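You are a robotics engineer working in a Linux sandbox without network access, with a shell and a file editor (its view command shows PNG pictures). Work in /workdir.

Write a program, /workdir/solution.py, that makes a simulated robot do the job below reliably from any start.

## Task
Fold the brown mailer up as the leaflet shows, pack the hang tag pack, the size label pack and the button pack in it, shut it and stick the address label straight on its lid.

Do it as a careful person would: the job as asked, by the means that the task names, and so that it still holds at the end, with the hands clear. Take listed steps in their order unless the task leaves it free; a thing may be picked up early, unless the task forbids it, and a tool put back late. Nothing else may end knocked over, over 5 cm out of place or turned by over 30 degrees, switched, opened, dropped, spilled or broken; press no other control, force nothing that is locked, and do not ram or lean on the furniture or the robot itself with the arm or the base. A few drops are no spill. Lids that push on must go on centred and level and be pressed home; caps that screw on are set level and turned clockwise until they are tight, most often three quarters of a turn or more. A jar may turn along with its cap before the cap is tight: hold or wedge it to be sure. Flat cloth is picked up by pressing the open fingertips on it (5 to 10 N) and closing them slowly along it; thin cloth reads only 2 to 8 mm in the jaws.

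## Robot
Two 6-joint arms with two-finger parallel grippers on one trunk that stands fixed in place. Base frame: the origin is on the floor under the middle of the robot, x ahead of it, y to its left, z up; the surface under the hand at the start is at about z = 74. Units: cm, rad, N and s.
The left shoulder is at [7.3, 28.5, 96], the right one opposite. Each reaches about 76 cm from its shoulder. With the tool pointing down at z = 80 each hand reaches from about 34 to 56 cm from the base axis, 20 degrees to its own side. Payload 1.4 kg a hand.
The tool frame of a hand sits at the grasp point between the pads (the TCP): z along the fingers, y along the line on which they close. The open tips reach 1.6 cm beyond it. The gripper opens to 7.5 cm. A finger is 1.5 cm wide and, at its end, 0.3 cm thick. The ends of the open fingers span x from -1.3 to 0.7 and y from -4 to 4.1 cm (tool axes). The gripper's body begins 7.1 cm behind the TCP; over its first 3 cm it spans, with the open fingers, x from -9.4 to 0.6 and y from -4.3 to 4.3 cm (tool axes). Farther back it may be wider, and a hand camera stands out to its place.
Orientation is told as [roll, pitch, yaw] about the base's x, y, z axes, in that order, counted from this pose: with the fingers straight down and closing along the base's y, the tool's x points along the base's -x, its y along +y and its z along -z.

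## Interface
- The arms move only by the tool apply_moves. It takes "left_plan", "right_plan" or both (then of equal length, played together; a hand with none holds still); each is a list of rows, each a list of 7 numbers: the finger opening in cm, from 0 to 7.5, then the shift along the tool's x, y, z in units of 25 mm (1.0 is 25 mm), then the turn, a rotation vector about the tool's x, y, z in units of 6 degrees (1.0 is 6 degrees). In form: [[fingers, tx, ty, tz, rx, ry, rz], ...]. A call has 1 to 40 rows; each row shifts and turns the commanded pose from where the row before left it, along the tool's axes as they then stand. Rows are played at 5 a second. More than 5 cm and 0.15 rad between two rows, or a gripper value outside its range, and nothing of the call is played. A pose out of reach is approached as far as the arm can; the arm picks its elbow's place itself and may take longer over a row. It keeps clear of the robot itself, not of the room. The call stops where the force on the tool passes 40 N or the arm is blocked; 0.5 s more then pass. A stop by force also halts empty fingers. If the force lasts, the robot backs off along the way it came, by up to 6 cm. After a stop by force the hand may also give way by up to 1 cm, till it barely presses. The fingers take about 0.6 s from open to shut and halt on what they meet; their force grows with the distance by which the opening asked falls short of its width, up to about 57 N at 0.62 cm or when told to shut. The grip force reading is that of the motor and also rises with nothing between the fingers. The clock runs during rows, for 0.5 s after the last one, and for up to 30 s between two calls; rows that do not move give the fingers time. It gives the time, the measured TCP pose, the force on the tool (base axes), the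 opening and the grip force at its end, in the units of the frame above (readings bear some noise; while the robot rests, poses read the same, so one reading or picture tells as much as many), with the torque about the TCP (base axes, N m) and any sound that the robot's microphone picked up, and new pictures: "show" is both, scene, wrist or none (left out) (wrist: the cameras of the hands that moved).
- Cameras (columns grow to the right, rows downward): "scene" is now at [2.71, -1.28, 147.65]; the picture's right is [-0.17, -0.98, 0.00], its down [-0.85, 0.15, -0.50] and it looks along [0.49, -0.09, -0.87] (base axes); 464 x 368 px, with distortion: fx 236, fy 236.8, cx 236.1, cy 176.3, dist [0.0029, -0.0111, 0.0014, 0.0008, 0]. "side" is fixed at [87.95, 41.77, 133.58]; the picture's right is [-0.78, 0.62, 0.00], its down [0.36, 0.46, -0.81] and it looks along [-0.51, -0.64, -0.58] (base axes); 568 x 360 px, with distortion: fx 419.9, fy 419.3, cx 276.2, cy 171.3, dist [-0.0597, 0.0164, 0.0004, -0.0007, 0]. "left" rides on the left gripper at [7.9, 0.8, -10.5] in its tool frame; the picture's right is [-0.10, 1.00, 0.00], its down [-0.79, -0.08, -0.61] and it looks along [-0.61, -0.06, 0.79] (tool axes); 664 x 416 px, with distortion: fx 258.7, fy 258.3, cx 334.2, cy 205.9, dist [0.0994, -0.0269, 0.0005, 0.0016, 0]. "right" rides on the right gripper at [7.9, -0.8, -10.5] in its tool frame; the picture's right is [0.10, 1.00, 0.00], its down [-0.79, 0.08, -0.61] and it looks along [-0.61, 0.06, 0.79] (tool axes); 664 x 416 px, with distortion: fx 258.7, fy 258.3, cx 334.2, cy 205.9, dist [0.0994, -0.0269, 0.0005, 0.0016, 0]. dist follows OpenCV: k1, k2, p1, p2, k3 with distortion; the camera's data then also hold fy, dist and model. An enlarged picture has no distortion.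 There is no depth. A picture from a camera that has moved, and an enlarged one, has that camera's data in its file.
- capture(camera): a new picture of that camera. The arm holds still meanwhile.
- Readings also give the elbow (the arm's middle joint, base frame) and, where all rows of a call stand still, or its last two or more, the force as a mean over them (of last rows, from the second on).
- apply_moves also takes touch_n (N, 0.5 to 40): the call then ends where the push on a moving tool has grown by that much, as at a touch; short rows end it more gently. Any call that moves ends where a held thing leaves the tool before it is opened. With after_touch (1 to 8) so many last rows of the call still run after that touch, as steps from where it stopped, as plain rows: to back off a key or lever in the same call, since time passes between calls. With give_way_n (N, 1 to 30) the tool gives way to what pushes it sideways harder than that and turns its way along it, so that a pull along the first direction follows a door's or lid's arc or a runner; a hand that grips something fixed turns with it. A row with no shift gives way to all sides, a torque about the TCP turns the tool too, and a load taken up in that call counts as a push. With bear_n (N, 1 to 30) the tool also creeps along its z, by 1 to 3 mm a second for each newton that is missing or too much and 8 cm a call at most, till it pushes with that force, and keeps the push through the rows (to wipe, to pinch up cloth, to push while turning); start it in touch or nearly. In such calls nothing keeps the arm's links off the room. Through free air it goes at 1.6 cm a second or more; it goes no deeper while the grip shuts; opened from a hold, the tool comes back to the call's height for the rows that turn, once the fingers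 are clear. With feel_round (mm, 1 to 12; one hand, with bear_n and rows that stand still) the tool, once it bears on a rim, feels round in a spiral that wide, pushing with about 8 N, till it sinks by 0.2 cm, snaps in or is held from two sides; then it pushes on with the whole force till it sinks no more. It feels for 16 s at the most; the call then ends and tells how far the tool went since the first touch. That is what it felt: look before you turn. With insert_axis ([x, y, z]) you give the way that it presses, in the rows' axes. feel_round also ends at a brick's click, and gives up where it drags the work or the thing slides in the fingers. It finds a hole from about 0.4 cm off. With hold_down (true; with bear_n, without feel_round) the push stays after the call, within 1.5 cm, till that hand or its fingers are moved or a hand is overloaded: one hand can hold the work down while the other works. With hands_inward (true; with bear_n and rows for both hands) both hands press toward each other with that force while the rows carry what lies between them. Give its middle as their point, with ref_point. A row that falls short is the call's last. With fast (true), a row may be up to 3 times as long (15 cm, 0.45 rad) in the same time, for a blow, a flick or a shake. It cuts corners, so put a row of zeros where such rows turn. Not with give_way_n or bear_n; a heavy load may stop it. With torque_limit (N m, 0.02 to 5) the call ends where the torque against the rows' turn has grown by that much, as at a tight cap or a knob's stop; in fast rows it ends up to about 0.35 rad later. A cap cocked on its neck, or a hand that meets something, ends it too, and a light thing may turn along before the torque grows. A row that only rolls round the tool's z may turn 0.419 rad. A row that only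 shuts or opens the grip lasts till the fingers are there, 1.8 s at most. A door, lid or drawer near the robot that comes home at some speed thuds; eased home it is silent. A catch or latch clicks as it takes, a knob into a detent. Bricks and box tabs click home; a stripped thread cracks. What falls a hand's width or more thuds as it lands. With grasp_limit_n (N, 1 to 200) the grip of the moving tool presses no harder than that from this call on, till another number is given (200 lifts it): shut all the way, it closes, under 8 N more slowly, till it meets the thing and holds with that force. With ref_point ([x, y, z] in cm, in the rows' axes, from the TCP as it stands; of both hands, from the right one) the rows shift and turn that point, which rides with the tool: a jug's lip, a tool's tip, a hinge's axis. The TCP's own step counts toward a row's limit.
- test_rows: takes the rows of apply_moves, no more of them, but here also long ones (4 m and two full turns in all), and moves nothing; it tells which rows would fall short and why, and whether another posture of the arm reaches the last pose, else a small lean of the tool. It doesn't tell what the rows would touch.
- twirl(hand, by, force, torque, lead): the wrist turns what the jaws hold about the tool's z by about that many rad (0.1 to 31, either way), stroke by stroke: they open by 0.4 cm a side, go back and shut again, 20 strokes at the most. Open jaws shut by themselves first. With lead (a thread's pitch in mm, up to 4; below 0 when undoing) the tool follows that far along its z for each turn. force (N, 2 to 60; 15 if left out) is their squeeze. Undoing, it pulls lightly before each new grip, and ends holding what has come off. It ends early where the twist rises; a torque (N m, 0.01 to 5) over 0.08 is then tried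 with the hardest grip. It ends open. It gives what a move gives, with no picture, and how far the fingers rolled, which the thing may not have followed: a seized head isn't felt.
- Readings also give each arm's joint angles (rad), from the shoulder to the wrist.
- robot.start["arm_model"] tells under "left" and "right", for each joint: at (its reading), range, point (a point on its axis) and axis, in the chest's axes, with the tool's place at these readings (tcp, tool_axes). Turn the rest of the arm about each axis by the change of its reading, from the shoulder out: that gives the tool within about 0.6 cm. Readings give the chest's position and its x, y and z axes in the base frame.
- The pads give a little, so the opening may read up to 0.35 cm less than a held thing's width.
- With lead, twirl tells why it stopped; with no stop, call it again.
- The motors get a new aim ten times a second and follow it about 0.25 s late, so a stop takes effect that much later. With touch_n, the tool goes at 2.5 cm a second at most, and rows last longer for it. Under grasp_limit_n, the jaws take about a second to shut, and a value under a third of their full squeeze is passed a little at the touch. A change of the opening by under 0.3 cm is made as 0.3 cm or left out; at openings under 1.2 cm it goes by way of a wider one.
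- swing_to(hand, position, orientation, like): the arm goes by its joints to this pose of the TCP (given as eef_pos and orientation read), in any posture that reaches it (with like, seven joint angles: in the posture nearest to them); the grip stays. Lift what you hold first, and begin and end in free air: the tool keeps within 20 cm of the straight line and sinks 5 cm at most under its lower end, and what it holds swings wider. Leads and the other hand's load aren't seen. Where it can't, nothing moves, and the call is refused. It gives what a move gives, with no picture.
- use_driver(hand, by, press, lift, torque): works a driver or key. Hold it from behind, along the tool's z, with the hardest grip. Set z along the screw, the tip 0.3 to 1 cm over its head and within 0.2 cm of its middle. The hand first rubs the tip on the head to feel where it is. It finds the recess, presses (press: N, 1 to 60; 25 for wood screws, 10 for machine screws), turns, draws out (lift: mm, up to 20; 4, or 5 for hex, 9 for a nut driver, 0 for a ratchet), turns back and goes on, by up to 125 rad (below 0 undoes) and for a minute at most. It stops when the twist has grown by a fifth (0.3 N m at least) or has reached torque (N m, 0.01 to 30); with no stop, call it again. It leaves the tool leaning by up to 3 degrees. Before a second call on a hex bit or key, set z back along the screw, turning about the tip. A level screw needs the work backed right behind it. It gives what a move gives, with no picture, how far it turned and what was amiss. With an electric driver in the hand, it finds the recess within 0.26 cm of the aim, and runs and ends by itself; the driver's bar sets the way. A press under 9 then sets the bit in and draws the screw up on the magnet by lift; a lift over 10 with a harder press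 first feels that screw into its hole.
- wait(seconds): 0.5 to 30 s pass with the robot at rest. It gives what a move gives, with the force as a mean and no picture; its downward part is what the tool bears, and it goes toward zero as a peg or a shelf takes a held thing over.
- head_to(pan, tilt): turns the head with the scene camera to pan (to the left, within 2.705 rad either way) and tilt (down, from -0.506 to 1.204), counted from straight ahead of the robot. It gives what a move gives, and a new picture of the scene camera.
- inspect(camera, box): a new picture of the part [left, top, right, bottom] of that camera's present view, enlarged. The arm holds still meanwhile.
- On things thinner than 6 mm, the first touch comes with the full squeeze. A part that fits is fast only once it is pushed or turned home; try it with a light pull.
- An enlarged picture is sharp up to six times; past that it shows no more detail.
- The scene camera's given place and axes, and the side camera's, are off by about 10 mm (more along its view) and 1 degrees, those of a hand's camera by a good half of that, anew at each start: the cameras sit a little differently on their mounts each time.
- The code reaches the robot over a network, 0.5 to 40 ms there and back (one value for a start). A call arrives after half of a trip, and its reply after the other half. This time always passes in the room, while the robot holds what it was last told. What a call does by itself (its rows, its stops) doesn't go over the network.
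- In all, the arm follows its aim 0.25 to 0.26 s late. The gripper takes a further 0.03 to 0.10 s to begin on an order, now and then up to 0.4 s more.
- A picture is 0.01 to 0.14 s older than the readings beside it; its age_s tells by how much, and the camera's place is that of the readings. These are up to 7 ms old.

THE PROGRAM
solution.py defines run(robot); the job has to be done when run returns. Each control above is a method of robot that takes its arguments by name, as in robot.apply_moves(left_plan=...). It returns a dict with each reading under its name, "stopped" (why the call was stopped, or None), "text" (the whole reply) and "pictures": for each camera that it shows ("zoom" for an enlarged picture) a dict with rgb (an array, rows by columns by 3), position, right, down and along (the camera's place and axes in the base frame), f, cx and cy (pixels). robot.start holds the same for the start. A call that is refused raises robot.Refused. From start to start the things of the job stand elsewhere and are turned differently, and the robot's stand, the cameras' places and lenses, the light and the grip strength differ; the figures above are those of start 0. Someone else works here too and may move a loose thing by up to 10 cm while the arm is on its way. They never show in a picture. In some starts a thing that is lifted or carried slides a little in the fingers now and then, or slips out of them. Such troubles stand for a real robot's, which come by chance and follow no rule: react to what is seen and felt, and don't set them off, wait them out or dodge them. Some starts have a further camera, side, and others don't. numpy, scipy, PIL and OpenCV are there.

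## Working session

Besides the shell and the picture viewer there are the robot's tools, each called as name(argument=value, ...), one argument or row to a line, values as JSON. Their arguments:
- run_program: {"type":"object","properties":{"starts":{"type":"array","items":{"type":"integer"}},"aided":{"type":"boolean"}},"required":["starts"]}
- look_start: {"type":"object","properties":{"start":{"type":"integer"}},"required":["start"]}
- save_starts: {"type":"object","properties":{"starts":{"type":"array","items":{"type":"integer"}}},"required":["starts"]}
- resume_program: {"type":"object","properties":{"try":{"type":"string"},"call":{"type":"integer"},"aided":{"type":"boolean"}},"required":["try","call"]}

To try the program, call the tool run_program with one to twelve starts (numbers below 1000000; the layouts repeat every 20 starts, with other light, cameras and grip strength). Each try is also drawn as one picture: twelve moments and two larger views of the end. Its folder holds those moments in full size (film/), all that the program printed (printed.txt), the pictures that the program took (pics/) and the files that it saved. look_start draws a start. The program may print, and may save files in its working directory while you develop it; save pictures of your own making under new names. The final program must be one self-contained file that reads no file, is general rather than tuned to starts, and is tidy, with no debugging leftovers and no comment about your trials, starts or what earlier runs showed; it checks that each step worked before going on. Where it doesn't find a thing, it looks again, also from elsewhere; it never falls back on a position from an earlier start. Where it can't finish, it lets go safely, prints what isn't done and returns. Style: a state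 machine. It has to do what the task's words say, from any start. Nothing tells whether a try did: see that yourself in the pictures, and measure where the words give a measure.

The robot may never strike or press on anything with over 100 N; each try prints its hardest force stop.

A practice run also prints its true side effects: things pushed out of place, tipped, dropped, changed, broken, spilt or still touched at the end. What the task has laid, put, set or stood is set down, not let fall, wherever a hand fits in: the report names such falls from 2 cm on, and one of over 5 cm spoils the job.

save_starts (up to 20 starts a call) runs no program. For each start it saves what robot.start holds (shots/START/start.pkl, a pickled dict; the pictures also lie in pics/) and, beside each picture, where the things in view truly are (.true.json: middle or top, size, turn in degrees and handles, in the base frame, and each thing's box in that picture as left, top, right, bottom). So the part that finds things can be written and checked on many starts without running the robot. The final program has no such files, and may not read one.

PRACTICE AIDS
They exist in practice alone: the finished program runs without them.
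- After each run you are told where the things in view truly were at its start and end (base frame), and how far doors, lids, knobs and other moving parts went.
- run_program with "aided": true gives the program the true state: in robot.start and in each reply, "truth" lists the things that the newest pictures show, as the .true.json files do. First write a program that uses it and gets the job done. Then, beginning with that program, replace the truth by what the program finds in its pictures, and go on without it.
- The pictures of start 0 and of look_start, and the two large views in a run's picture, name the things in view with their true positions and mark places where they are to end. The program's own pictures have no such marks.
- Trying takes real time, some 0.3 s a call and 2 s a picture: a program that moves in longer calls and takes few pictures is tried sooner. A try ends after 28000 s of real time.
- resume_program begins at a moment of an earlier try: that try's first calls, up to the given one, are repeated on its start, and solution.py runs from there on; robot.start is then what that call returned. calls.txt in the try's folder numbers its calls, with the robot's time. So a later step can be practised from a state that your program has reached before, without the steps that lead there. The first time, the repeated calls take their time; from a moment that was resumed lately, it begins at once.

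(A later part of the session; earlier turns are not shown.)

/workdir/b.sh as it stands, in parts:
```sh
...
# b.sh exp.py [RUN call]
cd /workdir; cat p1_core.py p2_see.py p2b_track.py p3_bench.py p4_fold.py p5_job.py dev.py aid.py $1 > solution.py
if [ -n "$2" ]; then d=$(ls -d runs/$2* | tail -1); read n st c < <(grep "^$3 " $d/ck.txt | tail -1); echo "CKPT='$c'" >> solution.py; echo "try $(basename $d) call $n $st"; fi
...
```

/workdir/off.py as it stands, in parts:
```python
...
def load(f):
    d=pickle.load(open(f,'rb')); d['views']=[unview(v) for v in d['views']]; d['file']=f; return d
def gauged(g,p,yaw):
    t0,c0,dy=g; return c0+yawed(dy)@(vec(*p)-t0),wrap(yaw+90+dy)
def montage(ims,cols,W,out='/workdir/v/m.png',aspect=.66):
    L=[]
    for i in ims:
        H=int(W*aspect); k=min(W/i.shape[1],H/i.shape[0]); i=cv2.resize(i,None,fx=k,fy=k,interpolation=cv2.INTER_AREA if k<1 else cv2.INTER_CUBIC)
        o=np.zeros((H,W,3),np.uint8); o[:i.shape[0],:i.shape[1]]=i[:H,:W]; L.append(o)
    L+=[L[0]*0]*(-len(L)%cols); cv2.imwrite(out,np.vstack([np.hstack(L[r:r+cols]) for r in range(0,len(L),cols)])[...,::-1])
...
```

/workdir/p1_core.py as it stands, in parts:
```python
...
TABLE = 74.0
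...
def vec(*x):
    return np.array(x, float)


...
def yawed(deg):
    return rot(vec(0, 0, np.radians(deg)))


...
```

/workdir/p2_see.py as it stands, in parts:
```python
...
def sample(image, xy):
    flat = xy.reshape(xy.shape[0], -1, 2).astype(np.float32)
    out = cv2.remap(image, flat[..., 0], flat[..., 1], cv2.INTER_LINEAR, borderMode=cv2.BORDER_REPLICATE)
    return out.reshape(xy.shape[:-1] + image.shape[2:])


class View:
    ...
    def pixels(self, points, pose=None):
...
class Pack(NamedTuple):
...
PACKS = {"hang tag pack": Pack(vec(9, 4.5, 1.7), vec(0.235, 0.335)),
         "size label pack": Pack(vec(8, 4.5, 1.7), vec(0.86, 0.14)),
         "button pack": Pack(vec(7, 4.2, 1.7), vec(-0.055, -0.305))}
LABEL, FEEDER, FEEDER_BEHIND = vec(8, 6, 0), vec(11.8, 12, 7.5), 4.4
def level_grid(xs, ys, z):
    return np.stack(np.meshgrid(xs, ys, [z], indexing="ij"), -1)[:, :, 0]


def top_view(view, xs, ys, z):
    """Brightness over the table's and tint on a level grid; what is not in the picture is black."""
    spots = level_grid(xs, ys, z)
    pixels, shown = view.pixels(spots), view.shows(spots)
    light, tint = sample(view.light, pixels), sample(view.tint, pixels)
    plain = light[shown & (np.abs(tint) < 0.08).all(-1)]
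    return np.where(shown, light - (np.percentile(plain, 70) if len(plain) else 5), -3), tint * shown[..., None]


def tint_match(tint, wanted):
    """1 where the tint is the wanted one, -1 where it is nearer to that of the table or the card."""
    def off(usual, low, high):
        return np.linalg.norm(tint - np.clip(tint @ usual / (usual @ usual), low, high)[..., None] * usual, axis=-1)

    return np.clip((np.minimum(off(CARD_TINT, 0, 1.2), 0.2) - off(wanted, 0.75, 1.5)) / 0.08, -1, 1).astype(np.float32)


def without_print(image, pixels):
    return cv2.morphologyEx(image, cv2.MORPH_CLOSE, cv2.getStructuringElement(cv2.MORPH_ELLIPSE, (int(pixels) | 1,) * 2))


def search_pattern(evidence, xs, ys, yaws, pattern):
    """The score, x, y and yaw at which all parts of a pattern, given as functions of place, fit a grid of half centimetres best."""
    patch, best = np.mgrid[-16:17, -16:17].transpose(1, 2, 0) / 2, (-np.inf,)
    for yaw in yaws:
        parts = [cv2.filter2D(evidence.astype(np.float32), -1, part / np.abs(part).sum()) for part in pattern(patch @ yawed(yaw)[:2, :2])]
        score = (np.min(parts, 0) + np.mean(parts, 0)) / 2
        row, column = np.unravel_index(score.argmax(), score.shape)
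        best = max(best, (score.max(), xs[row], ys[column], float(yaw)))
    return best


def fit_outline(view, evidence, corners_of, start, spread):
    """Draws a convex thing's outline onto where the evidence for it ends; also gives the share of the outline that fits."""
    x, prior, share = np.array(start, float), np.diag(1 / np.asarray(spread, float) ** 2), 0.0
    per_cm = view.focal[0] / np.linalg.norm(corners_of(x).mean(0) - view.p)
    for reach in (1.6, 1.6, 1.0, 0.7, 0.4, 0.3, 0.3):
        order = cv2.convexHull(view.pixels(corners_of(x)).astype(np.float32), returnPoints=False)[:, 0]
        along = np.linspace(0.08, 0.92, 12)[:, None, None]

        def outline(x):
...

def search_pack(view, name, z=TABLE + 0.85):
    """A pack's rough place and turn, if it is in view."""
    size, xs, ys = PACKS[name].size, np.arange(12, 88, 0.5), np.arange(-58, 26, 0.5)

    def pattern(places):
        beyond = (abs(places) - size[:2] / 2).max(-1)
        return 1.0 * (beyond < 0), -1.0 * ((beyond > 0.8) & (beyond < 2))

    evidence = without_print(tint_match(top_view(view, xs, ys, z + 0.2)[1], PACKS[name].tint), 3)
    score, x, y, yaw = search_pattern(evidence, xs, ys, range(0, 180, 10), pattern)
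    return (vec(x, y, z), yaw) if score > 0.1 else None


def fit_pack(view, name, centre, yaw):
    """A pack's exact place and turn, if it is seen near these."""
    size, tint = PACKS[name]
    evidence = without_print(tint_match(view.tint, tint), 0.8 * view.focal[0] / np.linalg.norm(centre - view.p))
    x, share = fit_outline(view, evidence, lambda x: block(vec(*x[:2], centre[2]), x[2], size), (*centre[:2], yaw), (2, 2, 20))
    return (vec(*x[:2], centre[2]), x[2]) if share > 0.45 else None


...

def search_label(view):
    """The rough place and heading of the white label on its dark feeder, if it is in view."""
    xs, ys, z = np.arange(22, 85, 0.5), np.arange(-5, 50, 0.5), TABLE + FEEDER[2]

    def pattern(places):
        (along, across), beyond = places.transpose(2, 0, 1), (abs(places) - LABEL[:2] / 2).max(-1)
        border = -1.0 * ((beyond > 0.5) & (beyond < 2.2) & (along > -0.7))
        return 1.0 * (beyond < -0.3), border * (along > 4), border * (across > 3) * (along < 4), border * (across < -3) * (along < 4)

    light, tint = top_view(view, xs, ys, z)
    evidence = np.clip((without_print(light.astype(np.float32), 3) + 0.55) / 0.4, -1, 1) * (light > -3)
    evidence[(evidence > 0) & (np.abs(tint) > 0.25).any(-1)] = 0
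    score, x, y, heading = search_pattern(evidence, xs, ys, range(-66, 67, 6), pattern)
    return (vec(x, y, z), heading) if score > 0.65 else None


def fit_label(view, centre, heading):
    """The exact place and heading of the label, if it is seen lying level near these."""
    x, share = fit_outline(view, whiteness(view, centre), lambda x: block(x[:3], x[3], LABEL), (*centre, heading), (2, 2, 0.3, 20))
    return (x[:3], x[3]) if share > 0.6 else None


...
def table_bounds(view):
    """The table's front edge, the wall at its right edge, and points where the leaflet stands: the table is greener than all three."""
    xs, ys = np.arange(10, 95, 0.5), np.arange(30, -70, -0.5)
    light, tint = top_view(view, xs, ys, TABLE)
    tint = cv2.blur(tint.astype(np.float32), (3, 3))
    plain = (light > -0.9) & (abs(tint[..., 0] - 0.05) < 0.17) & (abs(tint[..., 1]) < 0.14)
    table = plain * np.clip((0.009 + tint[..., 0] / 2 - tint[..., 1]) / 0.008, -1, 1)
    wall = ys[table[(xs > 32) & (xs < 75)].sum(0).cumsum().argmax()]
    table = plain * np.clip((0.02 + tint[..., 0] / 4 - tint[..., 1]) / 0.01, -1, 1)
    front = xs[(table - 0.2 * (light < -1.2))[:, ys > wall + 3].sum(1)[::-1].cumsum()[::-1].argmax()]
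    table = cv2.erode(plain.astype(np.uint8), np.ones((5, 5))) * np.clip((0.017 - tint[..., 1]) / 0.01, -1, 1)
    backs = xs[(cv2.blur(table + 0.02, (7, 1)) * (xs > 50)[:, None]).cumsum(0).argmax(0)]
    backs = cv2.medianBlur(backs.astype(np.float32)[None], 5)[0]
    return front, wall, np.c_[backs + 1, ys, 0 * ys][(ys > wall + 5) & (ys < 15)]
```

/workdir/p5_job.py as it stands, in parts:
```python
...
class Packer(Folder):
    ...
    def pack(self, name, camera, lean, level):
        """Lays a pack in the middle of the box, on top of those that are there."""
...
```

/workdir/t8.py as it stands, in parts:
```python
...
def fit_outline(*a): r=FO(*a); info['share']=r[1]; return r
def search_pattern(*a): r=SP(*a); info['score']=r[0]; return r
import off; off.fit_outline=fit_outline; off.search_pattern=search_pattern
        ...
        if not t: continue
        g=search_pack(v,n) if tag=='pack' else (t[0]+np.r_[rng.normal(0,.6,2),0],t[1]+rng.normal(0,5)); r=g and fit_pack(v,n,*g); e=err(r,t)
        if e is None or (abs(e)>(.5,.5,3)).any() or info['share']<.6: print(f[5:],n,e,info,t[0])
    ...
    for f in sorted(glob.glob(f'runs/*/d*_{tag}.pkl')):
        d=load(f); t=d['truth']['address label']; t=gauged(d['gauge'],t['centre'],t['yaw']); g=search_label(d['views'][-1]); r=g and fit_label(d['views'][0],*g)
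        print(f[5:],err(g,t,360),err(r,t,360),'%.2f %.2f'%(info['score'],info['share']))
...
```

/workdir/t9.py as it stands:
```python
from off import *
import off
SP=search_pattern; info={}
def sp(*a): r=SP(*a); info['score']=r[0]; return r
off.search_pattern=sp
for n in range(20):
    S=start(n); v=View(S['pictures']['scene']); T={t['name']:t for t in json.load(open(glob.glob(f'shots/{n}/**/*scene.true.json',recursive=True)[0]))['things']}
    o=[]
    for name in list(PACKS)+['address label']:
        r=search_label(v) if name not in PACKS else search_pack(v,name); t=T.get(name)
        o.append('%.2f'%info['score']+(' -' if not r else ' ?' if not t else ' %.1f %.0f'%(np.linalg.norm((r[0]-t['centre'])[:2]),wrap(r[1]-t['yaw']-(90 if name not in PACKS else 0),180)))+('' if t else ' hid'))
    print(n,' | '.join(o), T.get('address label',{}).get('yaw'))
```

```bash
cd /workdir && python3 - <<'E'
from off import *
ims=[]
for f in ('097_start9/d0110','097_start14/d0110','097_start5/d0110'):
    d=load(f'runs/{f}_label.pkl'); v=d['views'][1]; xs, ys, z = np.arange(22, 85, 0.5), np.arange(-5, 50, 0.5), 81.5
    light,tint=top_view(v,xs,ys,z); rgb=sample(v.rgb,v.pixels(level_grid(xs,ys,z)))
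    ev=np.clip((without_print(light.astype(np.float32), 3) + 0.55) / 0.4, -1, 1)
    ims+= [rgb[::-1,::-1], np.dstack([(ev*127+127).astype(np.uint8)[::-1,::-1]]*3)]
    t=d['truth']['address label']; c=gauged(d['gauge'],t['centre'],t['yaw'])[0]; i,j=int((c[0]-22)*2),int((c[1]+5)*2); print(light[i,j-12:j+13:2],tint[i,j],tint[i+12,j],light[i+12,j])
montage(ims,6,260,aspect=1.15)
E
```

```text
[-1.3  -1.75 -0.77  0.18  0.12  0.17  0.19  0.19  0.18  0.19 -0.23 -0.78 -0.79] [-0.01  0.01] [-0.1  -0.03] -0.75200415
[-1.33 -1.4  -0.09  0.21  0.1   0.2   0.23  0.19  0.21  0.15 -0.54 -0.78 -0.77] [-0.06 -0.02] [-0.11 -0.03] -0.6104374
[-1.64 -1.7  -1.49  0.01  0.13  0.06  0.02  0.07  0.17  0.19 -0.77 -0.81 -0.85] [-0.01  0.02] [-0.1  -0.01] -0.864831
```

View /workdir/v/m.png

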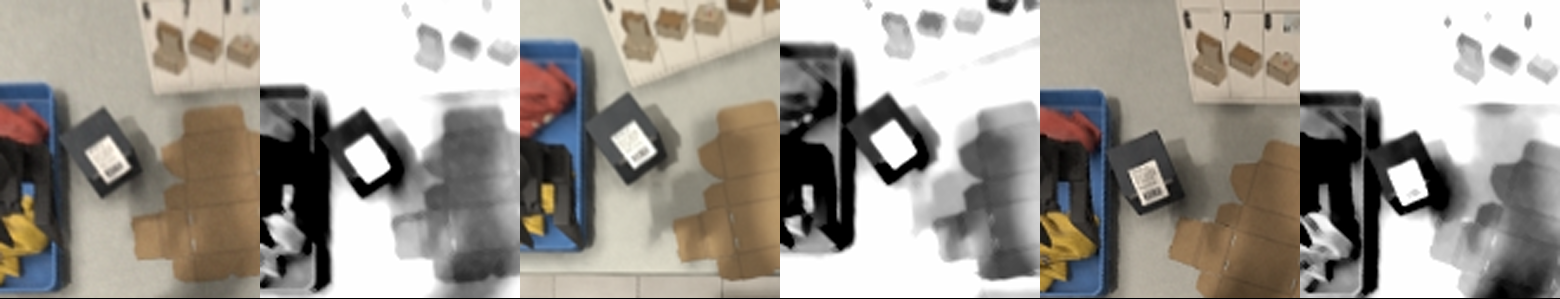

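```bash
cd /workdir && python3 - <<'E'
s=open('p2_see.py').read()
a=s.index("        (along, across), beyond"); b=s.index("def fit_label")
s=s[:a]+'''        beyond = abs(places) - LABEL[:2] / 2
        borders = [(beyond[..., k] > 0.4) & (beyond[..., k] < 1.8) & (beyond[..., 1 - k] < 0) & (s * places[..., k] > 0) for k in (0, 1) for s in (1, -1)]
        return [1.0 * (beyond < -0.3).all(-1)] + [-1.0 * border for border in borders]

    light, tint = top_view(view, xs, ys, z)
    evidence = np.clip((without_print(light.astype(np.float32), 3) + 0.3) / 0.25, -1, 1) * (light > -3)
    evidence[(np.abs(tint) > 0.3).any(-1)] = 0
    score, x, y, heading = search_pattern(evidence, xs, ys, range(-84, 85, 6), pattern)
    return (vec(x, y, z), heading) if score > 0.35 else None


'''+s[b:]
open('p2_see.py','w').write(s)
E
python3 t8.py | tail -19 | cut -c1-120 ; python3 t9.py | cut -d'|' -f4 | tr '\n' ';'
```

```text
091_start11/d0085_label.pkl [ 0.59 -0.1   0.    5.76] [ 0.03 -0.23  0.21 -0.24] 0.79 0.96
091_start9/d0085_label.pkl [-0.15  0.16  0.    1.13] [-0.12 -0.14  0.26 -0.13] 0.89 1.00
093_start12/d0084_label.pkl [ 0.37  0.31  0.   -0.6 ] [ 0.1  -0.15  0.18 -0.2 ] 0.94 1.00
093_start9/d0084_label.pkl [0.35 0.09 0.   1.16] [-0.11 -0.13  0.25 -0.09] 0.95 1.00
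095_start0/d0084_label.pkl [-0.05  0.42  0.   -0.48] [-0.38  0.04  0.03  0.29] 0.85 0.96
095_start12/d0084_label.pkl [ 0.38  0.41  0.   -0.64] [ 0.1  -0.14  0.17 -0.21] 0.94 1.00
095_start14/d0084_label.pkl [ 0.54 -0.03  0.   -0.99] [-0.12 -0.22  0.22 -0.41] 0.92 1.00
095_start2/d0084_label.pkl None None 0.23 1.00
095_start9/d0084_label.pkl [0.3  0.13 0.   1.12] [-0.11 -0.15  0.25 -0.14] 0.95 1.00
097_start0/d0110_label.pkl [-0.01  0.4   0.   -0.48] [-0.39  0.06  0.03  0.23] 0.85 0.98
097_start12/d0110_label.pkl [ 0.35  0.43  0.   -0.64] [ 0.08 -0.14  0.17 -0.23] 0.93 1.00
097_start14/d0110_label.pkl [ 0.15 -0.07  0.   -1.  ] [-0.11 -0.22  0.22 -0.4 ] 0.92 1.00
097_start2/d0110_label.pkl None None 0.24 1.00
097_start5/d0110_label.pkl [0.08 0.43 0.   1.88] [-0.14 -0.02  0.09  0.37] 0.94 1.00
097_start9/d0110_label.pkl [0.38 0.24 0.   1.08] [-0.11 -0.16  0.25 -0.14] 0.97 1.00
097_start9/d1399_label.pkl [0.38 0.24 0.   1.08] [-0.11 -0.16  0.24 -0.17] 0.97 1.00
091_start11/d0100_hlabel.pkl [ 1.09 -0.6   0.   -0.24] [-0.09 -0.12  0.7  -1.1 ] 0.76 1.00
097_start9/d1403_hlabel.pkl [ 0.38  0.24  0.   -4.92] [-0.22 -0.01  0.21 -0.43] 0.85 1.00
[-0.11 -0.2 ] {'share': np.float64(0.5501446058193267), 'score': np.float32(0.84893703)} [42.9  -7.   85.38] (array([42.
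 0.40 47.2 6 -66.0; 0.32 - -107.0; 0.45 45.8 -17 -109.0; 0.71 33.1 31 -97.0; 0.81 0.9 0 -96.0; 0.91 0.4 1 -67.0; 0.43 1.1 16 -100.0; 0.51 2.8 2 -116.0; 0.54 3.1 30 -96.0; 0.88 4.3 2 -56.0; 0.27 - -63.0; 0.80 1.6 -6 -90.0; 0.51 1.2 0 -54.0; 0.34 - -60.0; 0.35 33.3 5 -53.0; 0.26 - -66.0; 0.84 0.5 2 -74.0; 0.96 0.9 3 -75.0; 0.34 - -91.0; 0.27 - -93.0;
```

```bash
cd /workdir && python3 - <<'E'
s=open('p2_see.py').read()
s=s.replace("""        parts = [cv2.filter2D(evidence.astype(np.float32), -1, part / np.abs(part).sum()) for part in pattern(patch @ yawed(yaw)[:2, :2])]
        score = (np.min(parts, 0) + np.mean(parts, 0)) / 2
""","""        weights = np.mean([part / np.abs(part).sum() for part in pattern(patch @ yawed(yaw)[:2, :2])], 0)
        score = cv2.filter2D(evidence.astype(np.float32), -1, weights)
""").replace("at which all parts of a pattern, given as functions of place, fit a grid of half centimetres best","at which the parts of a pattern, a function of place, best fit a grid of half centimetres")
s=s.replace("heading) if score > 0.35 else","heading) if score > 0.55 else").replace("yaw) if score > 0.1 else","yaw) if score > 0.35 else")
open('p2_see.py','w').write(s)
E
python3 t8.py | tail -19 | cut -c1-120 | awk '{print $1,$(NF-1),$NF}' | tr '\n' ';' ; python3 t9.py | cut -d'|' -f4 | tr '\n' ';'
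```

```text
091_start11/d0085_label.pkl 0.89 0.96;091_start9/d0085_label.pkl 0.94 1.00;093_start12/d0084_label.pkl 0.97 1.00;093_start9/d0084_label.pkl 0.98 1.00;095_start0/d0084_label.pkl 0.95 0.96;095_start12/d0084_label.pkl 0.97 1.00;095_start14/d0084_label.pkl 0.96 1.00;095_start2/d0084_label.pkl 0.64 0.10;095_start9/d0084_label.pkl 0.98 1.00;097_start0/d0110_label.pkl 0.95 0.98;097_start12/d0110_label.pkl 0.96 1.00;097_start14/d0110_label.pkl 0.97 1.00;097_start2/d0110_label.pkl 0.62 0.22;097_start5/d0110_label.pkl 0.97 1.00;097_start9/d0110_label.pkl 0.98 1.00;097_start9/d1399_label.pkl 0.98 1.00;091_start11/d0100_hlabel.pkl 0.87 1.00;097_start9/d1403_hlabel.pkl 0.89 1.00;[-0.11 85.38] (array([42.7; 0.80 47.2 24 -66.0; 0.73 47.6 53 -107.0; 0.67 46.5 43 -109.0; 0.88 33.1 43 -97.0; 0.90 0.9 0 -96.0; 0.97 0.4 1 -67.0; 0.68 1.1 -2 -100.0; 0.71 2.8 -4 -116.0; 0.80 2.6 24 -96.0; 0.91 4.3 -4 -56.0; 0.60 23.7 -15 -63.0; 0.86 1.6 -6 -90.0; 0.84 1.2 0 -54.0; 0.60 16.8 -24 -60.0; 0.60 15.3 -37 -53.0; 0.64 34.5 24 -66.0; 0.94 0.3 2 -74.0; 0.98 0.9 3 -75.0; 0.60 24.6 25 -91.0; 0.66 34.5 27 -93.0;
```

```bash
cd /workdir && python3 - <<'E'
from off import *
ims=[]
for f in ('097_start2/d0110','091_start11/d0085'):
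    d=load(f'runs/{f}_label.pkl'); v=d['views'][1]; xs, ys, z = np.arange(22, 85, 0.5), np.arange(-5, 50, 0.5), 81.5
    light,tint=top_view(v,xs,ys,z); rgb=sample(v.rgb,v.pixels(level_grid(xs,ys,z)))
    ev=np.clip((without_print(light.astype(np.float32), 3) + 0.3) / 0.25, -1, 1); ev[(np.abs(tint) > 0.3).any(-1)] = 0
    ims+= [rgb[::-1,::-1], np.dstack([(ev*127+127).astype(np.uint8)[::-1,::-1]]*3)]
    t=d['truth']['address label']; c=gauged(d['gauge'],t['centre'],t['yaw'])[0]; i,j=int((c[0]-22)*2),int((c[1]+5)*2); print(light[i,j-12:j+13:2],tint[i,j],tint[i+12,j],light[i+12,j], search_label(v),c)
montage(ims,4,300,aspect=1.15)
E
```

```text
[-1.36 -1.07 -1.1  -0.6   0.09  0.17  0.18  0.25  0.27  0.3  -0.23 -0.34 -0.32] [-0.01  0.01] [-0.14 -0.04] -0.85745144 (array([44.5, 45. , 81.5]), 54.0) [46.35 29.28 81.5 ]Traceback (most recent call last):
  File "<stdin>", line 4, in <module>
IndexError: list index out of range
```

View /workdir/v/m.png

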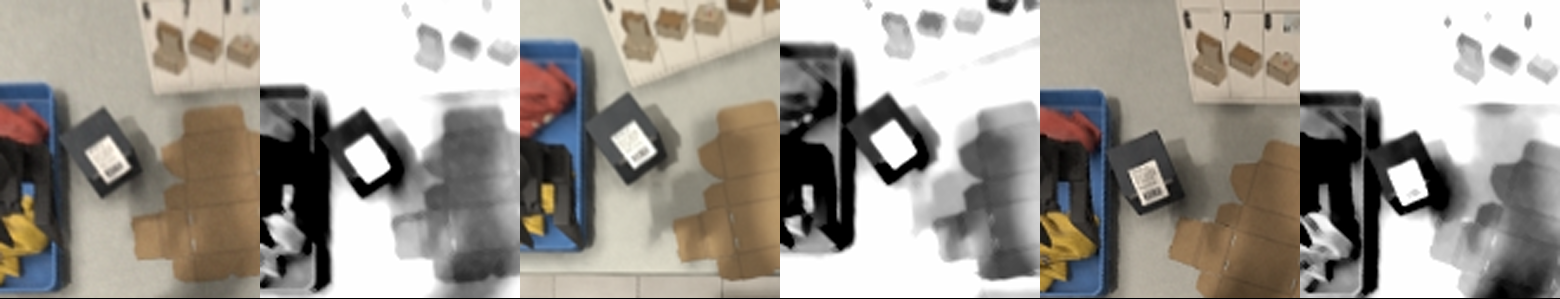

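```bash
cd /workdir && python3 - <<'E'
from off import *
ims=[]
for f in ('097_start2/d0110',):
    d=load(f'runs/{f}_label.pkl'); v=d['views'][1]; xs, ys, z = np.arange(22, 85, 0.5), np.arange(-5, 50, 0.5), 81.5
    light,tint=top_view(v,xs,ys,z); rgb=sample(v.rgb,v.pixels(level_grid(xs,ys,z)))
    ev=np.clip((without_print(light.astype(np.float32), 3) + 0.3) / 0.25, -1, 1); ev[(np.abs(tint) > 0.3).any(-1)] = 0
    ims+= [rgb[::-1,::-1], np.dstack([(ev*127+127).astype(np.uint8)[::-1,::-1]]*3)]
montage(ims,2,350,aspect=1.15); print('ok')
E
```

```text
ok
```

View /workdir/v/m.png

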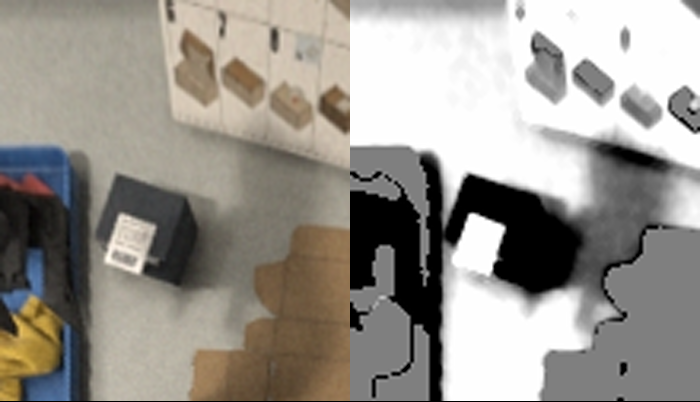

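```bash
cd /workdir && python3 - <<'E'
s=open('p2_see.py').read()
a=s.index("def search_pattern"); b=s.index("def fit_outline")
s=s[:a]+'''def search_pattern(evidence, grid, yaws, pattern, least):
    """The likeliest few places and turns at which the parts of a pattern, a function of place, fit a grid of half centimetres."""
    patch, scores, found = np.mgrid[-16:17, -16:17].transpose(1, 2, 0) / 2, [], []
    for yaw in yaws:
        weights = np.mean([part / np.abs(part).sum() for part in pattern(patch @ yawed(yaw)[:2, :2])], 0)
        scores.append(cv2.filter2D(evidence.astype(np.float32), -1, weights))
    scores = np.array(scores)
    while len(found) < 3 and scores.max() > least:
        turn, row, column = np.unravel_index(scores.argmax(), scores.shape)
        found.append((grid[row, column], float(yaws[turn])))
        scores[:, np.linalg.norm(grid - grid[row, column], axis=-1) < 5] = 0
    return found


'''+s[b:]
a=s.index("def search_pack"); b=s.index("def fit_pack")
s=s[:a]+'''def search_pack(view, name):
    """Rough places and turns of what looks like a pack."""
    (size, tint), grid = PACKS[name], level_grid(np.arange(12, 88, 0.5), np.arange(-58, 26, 0.5), TABLE + 0.85)

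    def pattern(places):
        beyond = (abs(places) - size[:2] / 2).max(-1)
        return 1.0 * (beyond < 0), -1.0 * ((beyond > 0.8) & (beyond < 2))

    return search_pattern(without_print(tint_match(top_view(view, grid)[1], tint), 3), grid, range(0, 180, 10), pattern, 0.35)


'''+s[b:]
a=s.index("def search_label"); b=s.index("def fit_label")
s=s[:a]+'''def search_label(view):
    """Rough places and headings of what looks like the white label on its dark feeder."""
    grid = level_grid(np.arange(22, 85, 0.5), np.arange(-5, 50, 0.5), TABLE + FEEDER[2])

    def pattern(places):
        beyond = (abs(places) - LABEL[:2] / 2).max(-1)
        border = -1.0 * ((beyond > 0.4) & (beyond < 2) & (places[..., 0] > -1))
        return 1.0 * (beyond < -0.3), border * (places[..., 1] > 0), border * (places[..., 1] < 0), -1.0 * ((beyond > 0.4) & (beyond < 1.5))

    light, tint = top_view(view, grid)
    evidence = np.clip((without_print(light.astype(np.float32), 3) + 0.3) / 0.25, -1, 1) * (light > -3) * (np.abs(tint) < 0.3).all(-1)
    return search_pattern(evidence, grid, range(-84, 85, 6), pattern, 0.5)


'''+s[b:]
s=s.replace('''def top_view(view, xs, ys, z):''','''def top_view(view, spots):''').replace("    spots = level_grid(xs, ys, z)\n    pixels, shown","    pixels, shown").replace("light, tint = top_view(view, xs, ys, TABLE)","light, tint = top_view(view, level_grid(xs, ys, TABLE))")
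open('p2_see.py','w').write(s)
s=open('t8.py').read()
s=s.replace("def search_pattern(*a): r=SP(*a); info['score']=r[0]; return r","def search_pattern(*a): r=SP(*a); info['score']=len(r); return r")
s=s.replace("g=search_pack(v,n) if","g=(search_pack(v,n)+[None])[0] if").replace("g=search_label(d['views'][-1]);","g=(search_label(d['views'][-1])+[None])[0];")
open('t8.py','w').write(s)
E
python3 t8.py | cut -c1-120 
```

```text
095_start0/d0086_pack.pkl hang tag pack None {'share': np.float64(1.0), 'score': 0} [ 48.66 -45.27  74.8 ]
097_start0/d0112_pack.pkl hang tag pack None {'share': np.float64(1.0), 'score': 0} [ 48.62 -45.26  74.8 ]
pack 43 [-0.13  0.01 -0.14  1.    1.  ] [0.2  0.13 0.88 1.   1.  ] [-0.25 -0.22 -1.05  0.95  1.  ]
091_start9/d0092_hpack.pkl size label pack [ 0.88  0.48 -0.25] {'share': np.float64(1.0), 'score': 1} [ 56.5  -15.97  74
hpack 33 [-0.    0.06 -0.34  1.    1.  ] [0.3  0.21 0.75 1.   1.  ] [-0.32 -0.21 -1.24  0.74  1.  ]
091_start11/d0085_label.pkl [ 0.59 -0.1   0.    5.76] [ 0.03 -0.23  0.21 -0.24] 1.00 0.96
091_start9/d0085_label.pkl [0.35 0.16 0.   1.13] [-0.12 -0.14  0.25 -0.13] 3.00 1.00
093_start12/d0084_label.pkl [ 0.37  0.31  0.   -0.6 ] [ 0.1  -0.15  0.18 -0.2 ] 3.00 1.00
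093_start9/d0084_label.pkl [0.35 0.09 0.   1.16] [-0.11 -0.13  0.25 -0.09] 3.00 1.00
095_start0/d0084_label.pkl [-0.05  0.42  0.   -0.48] [-0.38  0.04  0.03  0.29] 3.00 0.96
095_start12/d0084_label.pkl [ 0.38  0.41  0.   -0.64] [ 0.1  -0.14  0.17 -0.21] 3.00 1.00
095_start14/d0084_label.pkl [ 0.54 -0.03  0.   -0.99] [-0.12 -0.22  0.22 -0.41] 3.00 1.00
095_start2/d0084_label.pkl [0.1  0.15 0.   0.71] [-0.15 -0.14  0.12 -0.07] 3.00 1.00
095_start9/d0084_label.pkl [0.3  0.13 0.   1.12] [-0.11 -0.15  0.25 -0.14] 3.00 1.00
097_start0/d0110_label.pkl [-0.01  0.4   0.   -0.48] [-0.39  0.06  0.03  0.23] 3.00 0.98
097_start12/d0110_label.pkl [ 0.85  0.43  0.   -0.64] [ 0.09 -0.14  0.17 -0.23] 3.00 1.00
097_start14/d0110_label.pkl [ 0.15 -0.07  0.   -1.  ] [-0.11 -0.22  0.22 -0.4 ] 3.00 1.00
097_start2/d0110_label.pkl [0.15 0.22 0.   0.7 ] [-0.15 -0.16  0.1  -0.07] 3.00 1.00
097_start5/d0110_label.pkl [0.08 0.43 0.   1.88] [-0.14 -0.02  0.09  0.37] 3.00 1.00
097_start9/d0110_label.pkl [0.38 0.24 0.   1.08] [-0.11 -0.16  0.25 -0.14] 3.00 1.00
097_start9/d1399_label.pkl [0.38 0.24 0.   1.08] [-0.11 -0.16  0.24 -0.17] 3.00 1.00
091_start11/d0100_hlabel.pkl [ 1.09 -0.6   0.   -0.24] [-0.09 -0.12  0.7  -1.1 ] 3.00 1.00
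097_start9/d1403_hlabel.pkl [0.38 0.24 0.   1.08] [-0.22 -0.01  0.21 -0.42] 3.00 1.00
[-0.11 -0.2 ] {'share': np.float64(0.5501446058193267), 'score': 3} [42.9  -7.   85.38] (array([42.76, -7.07, 85.2 ]), n
```

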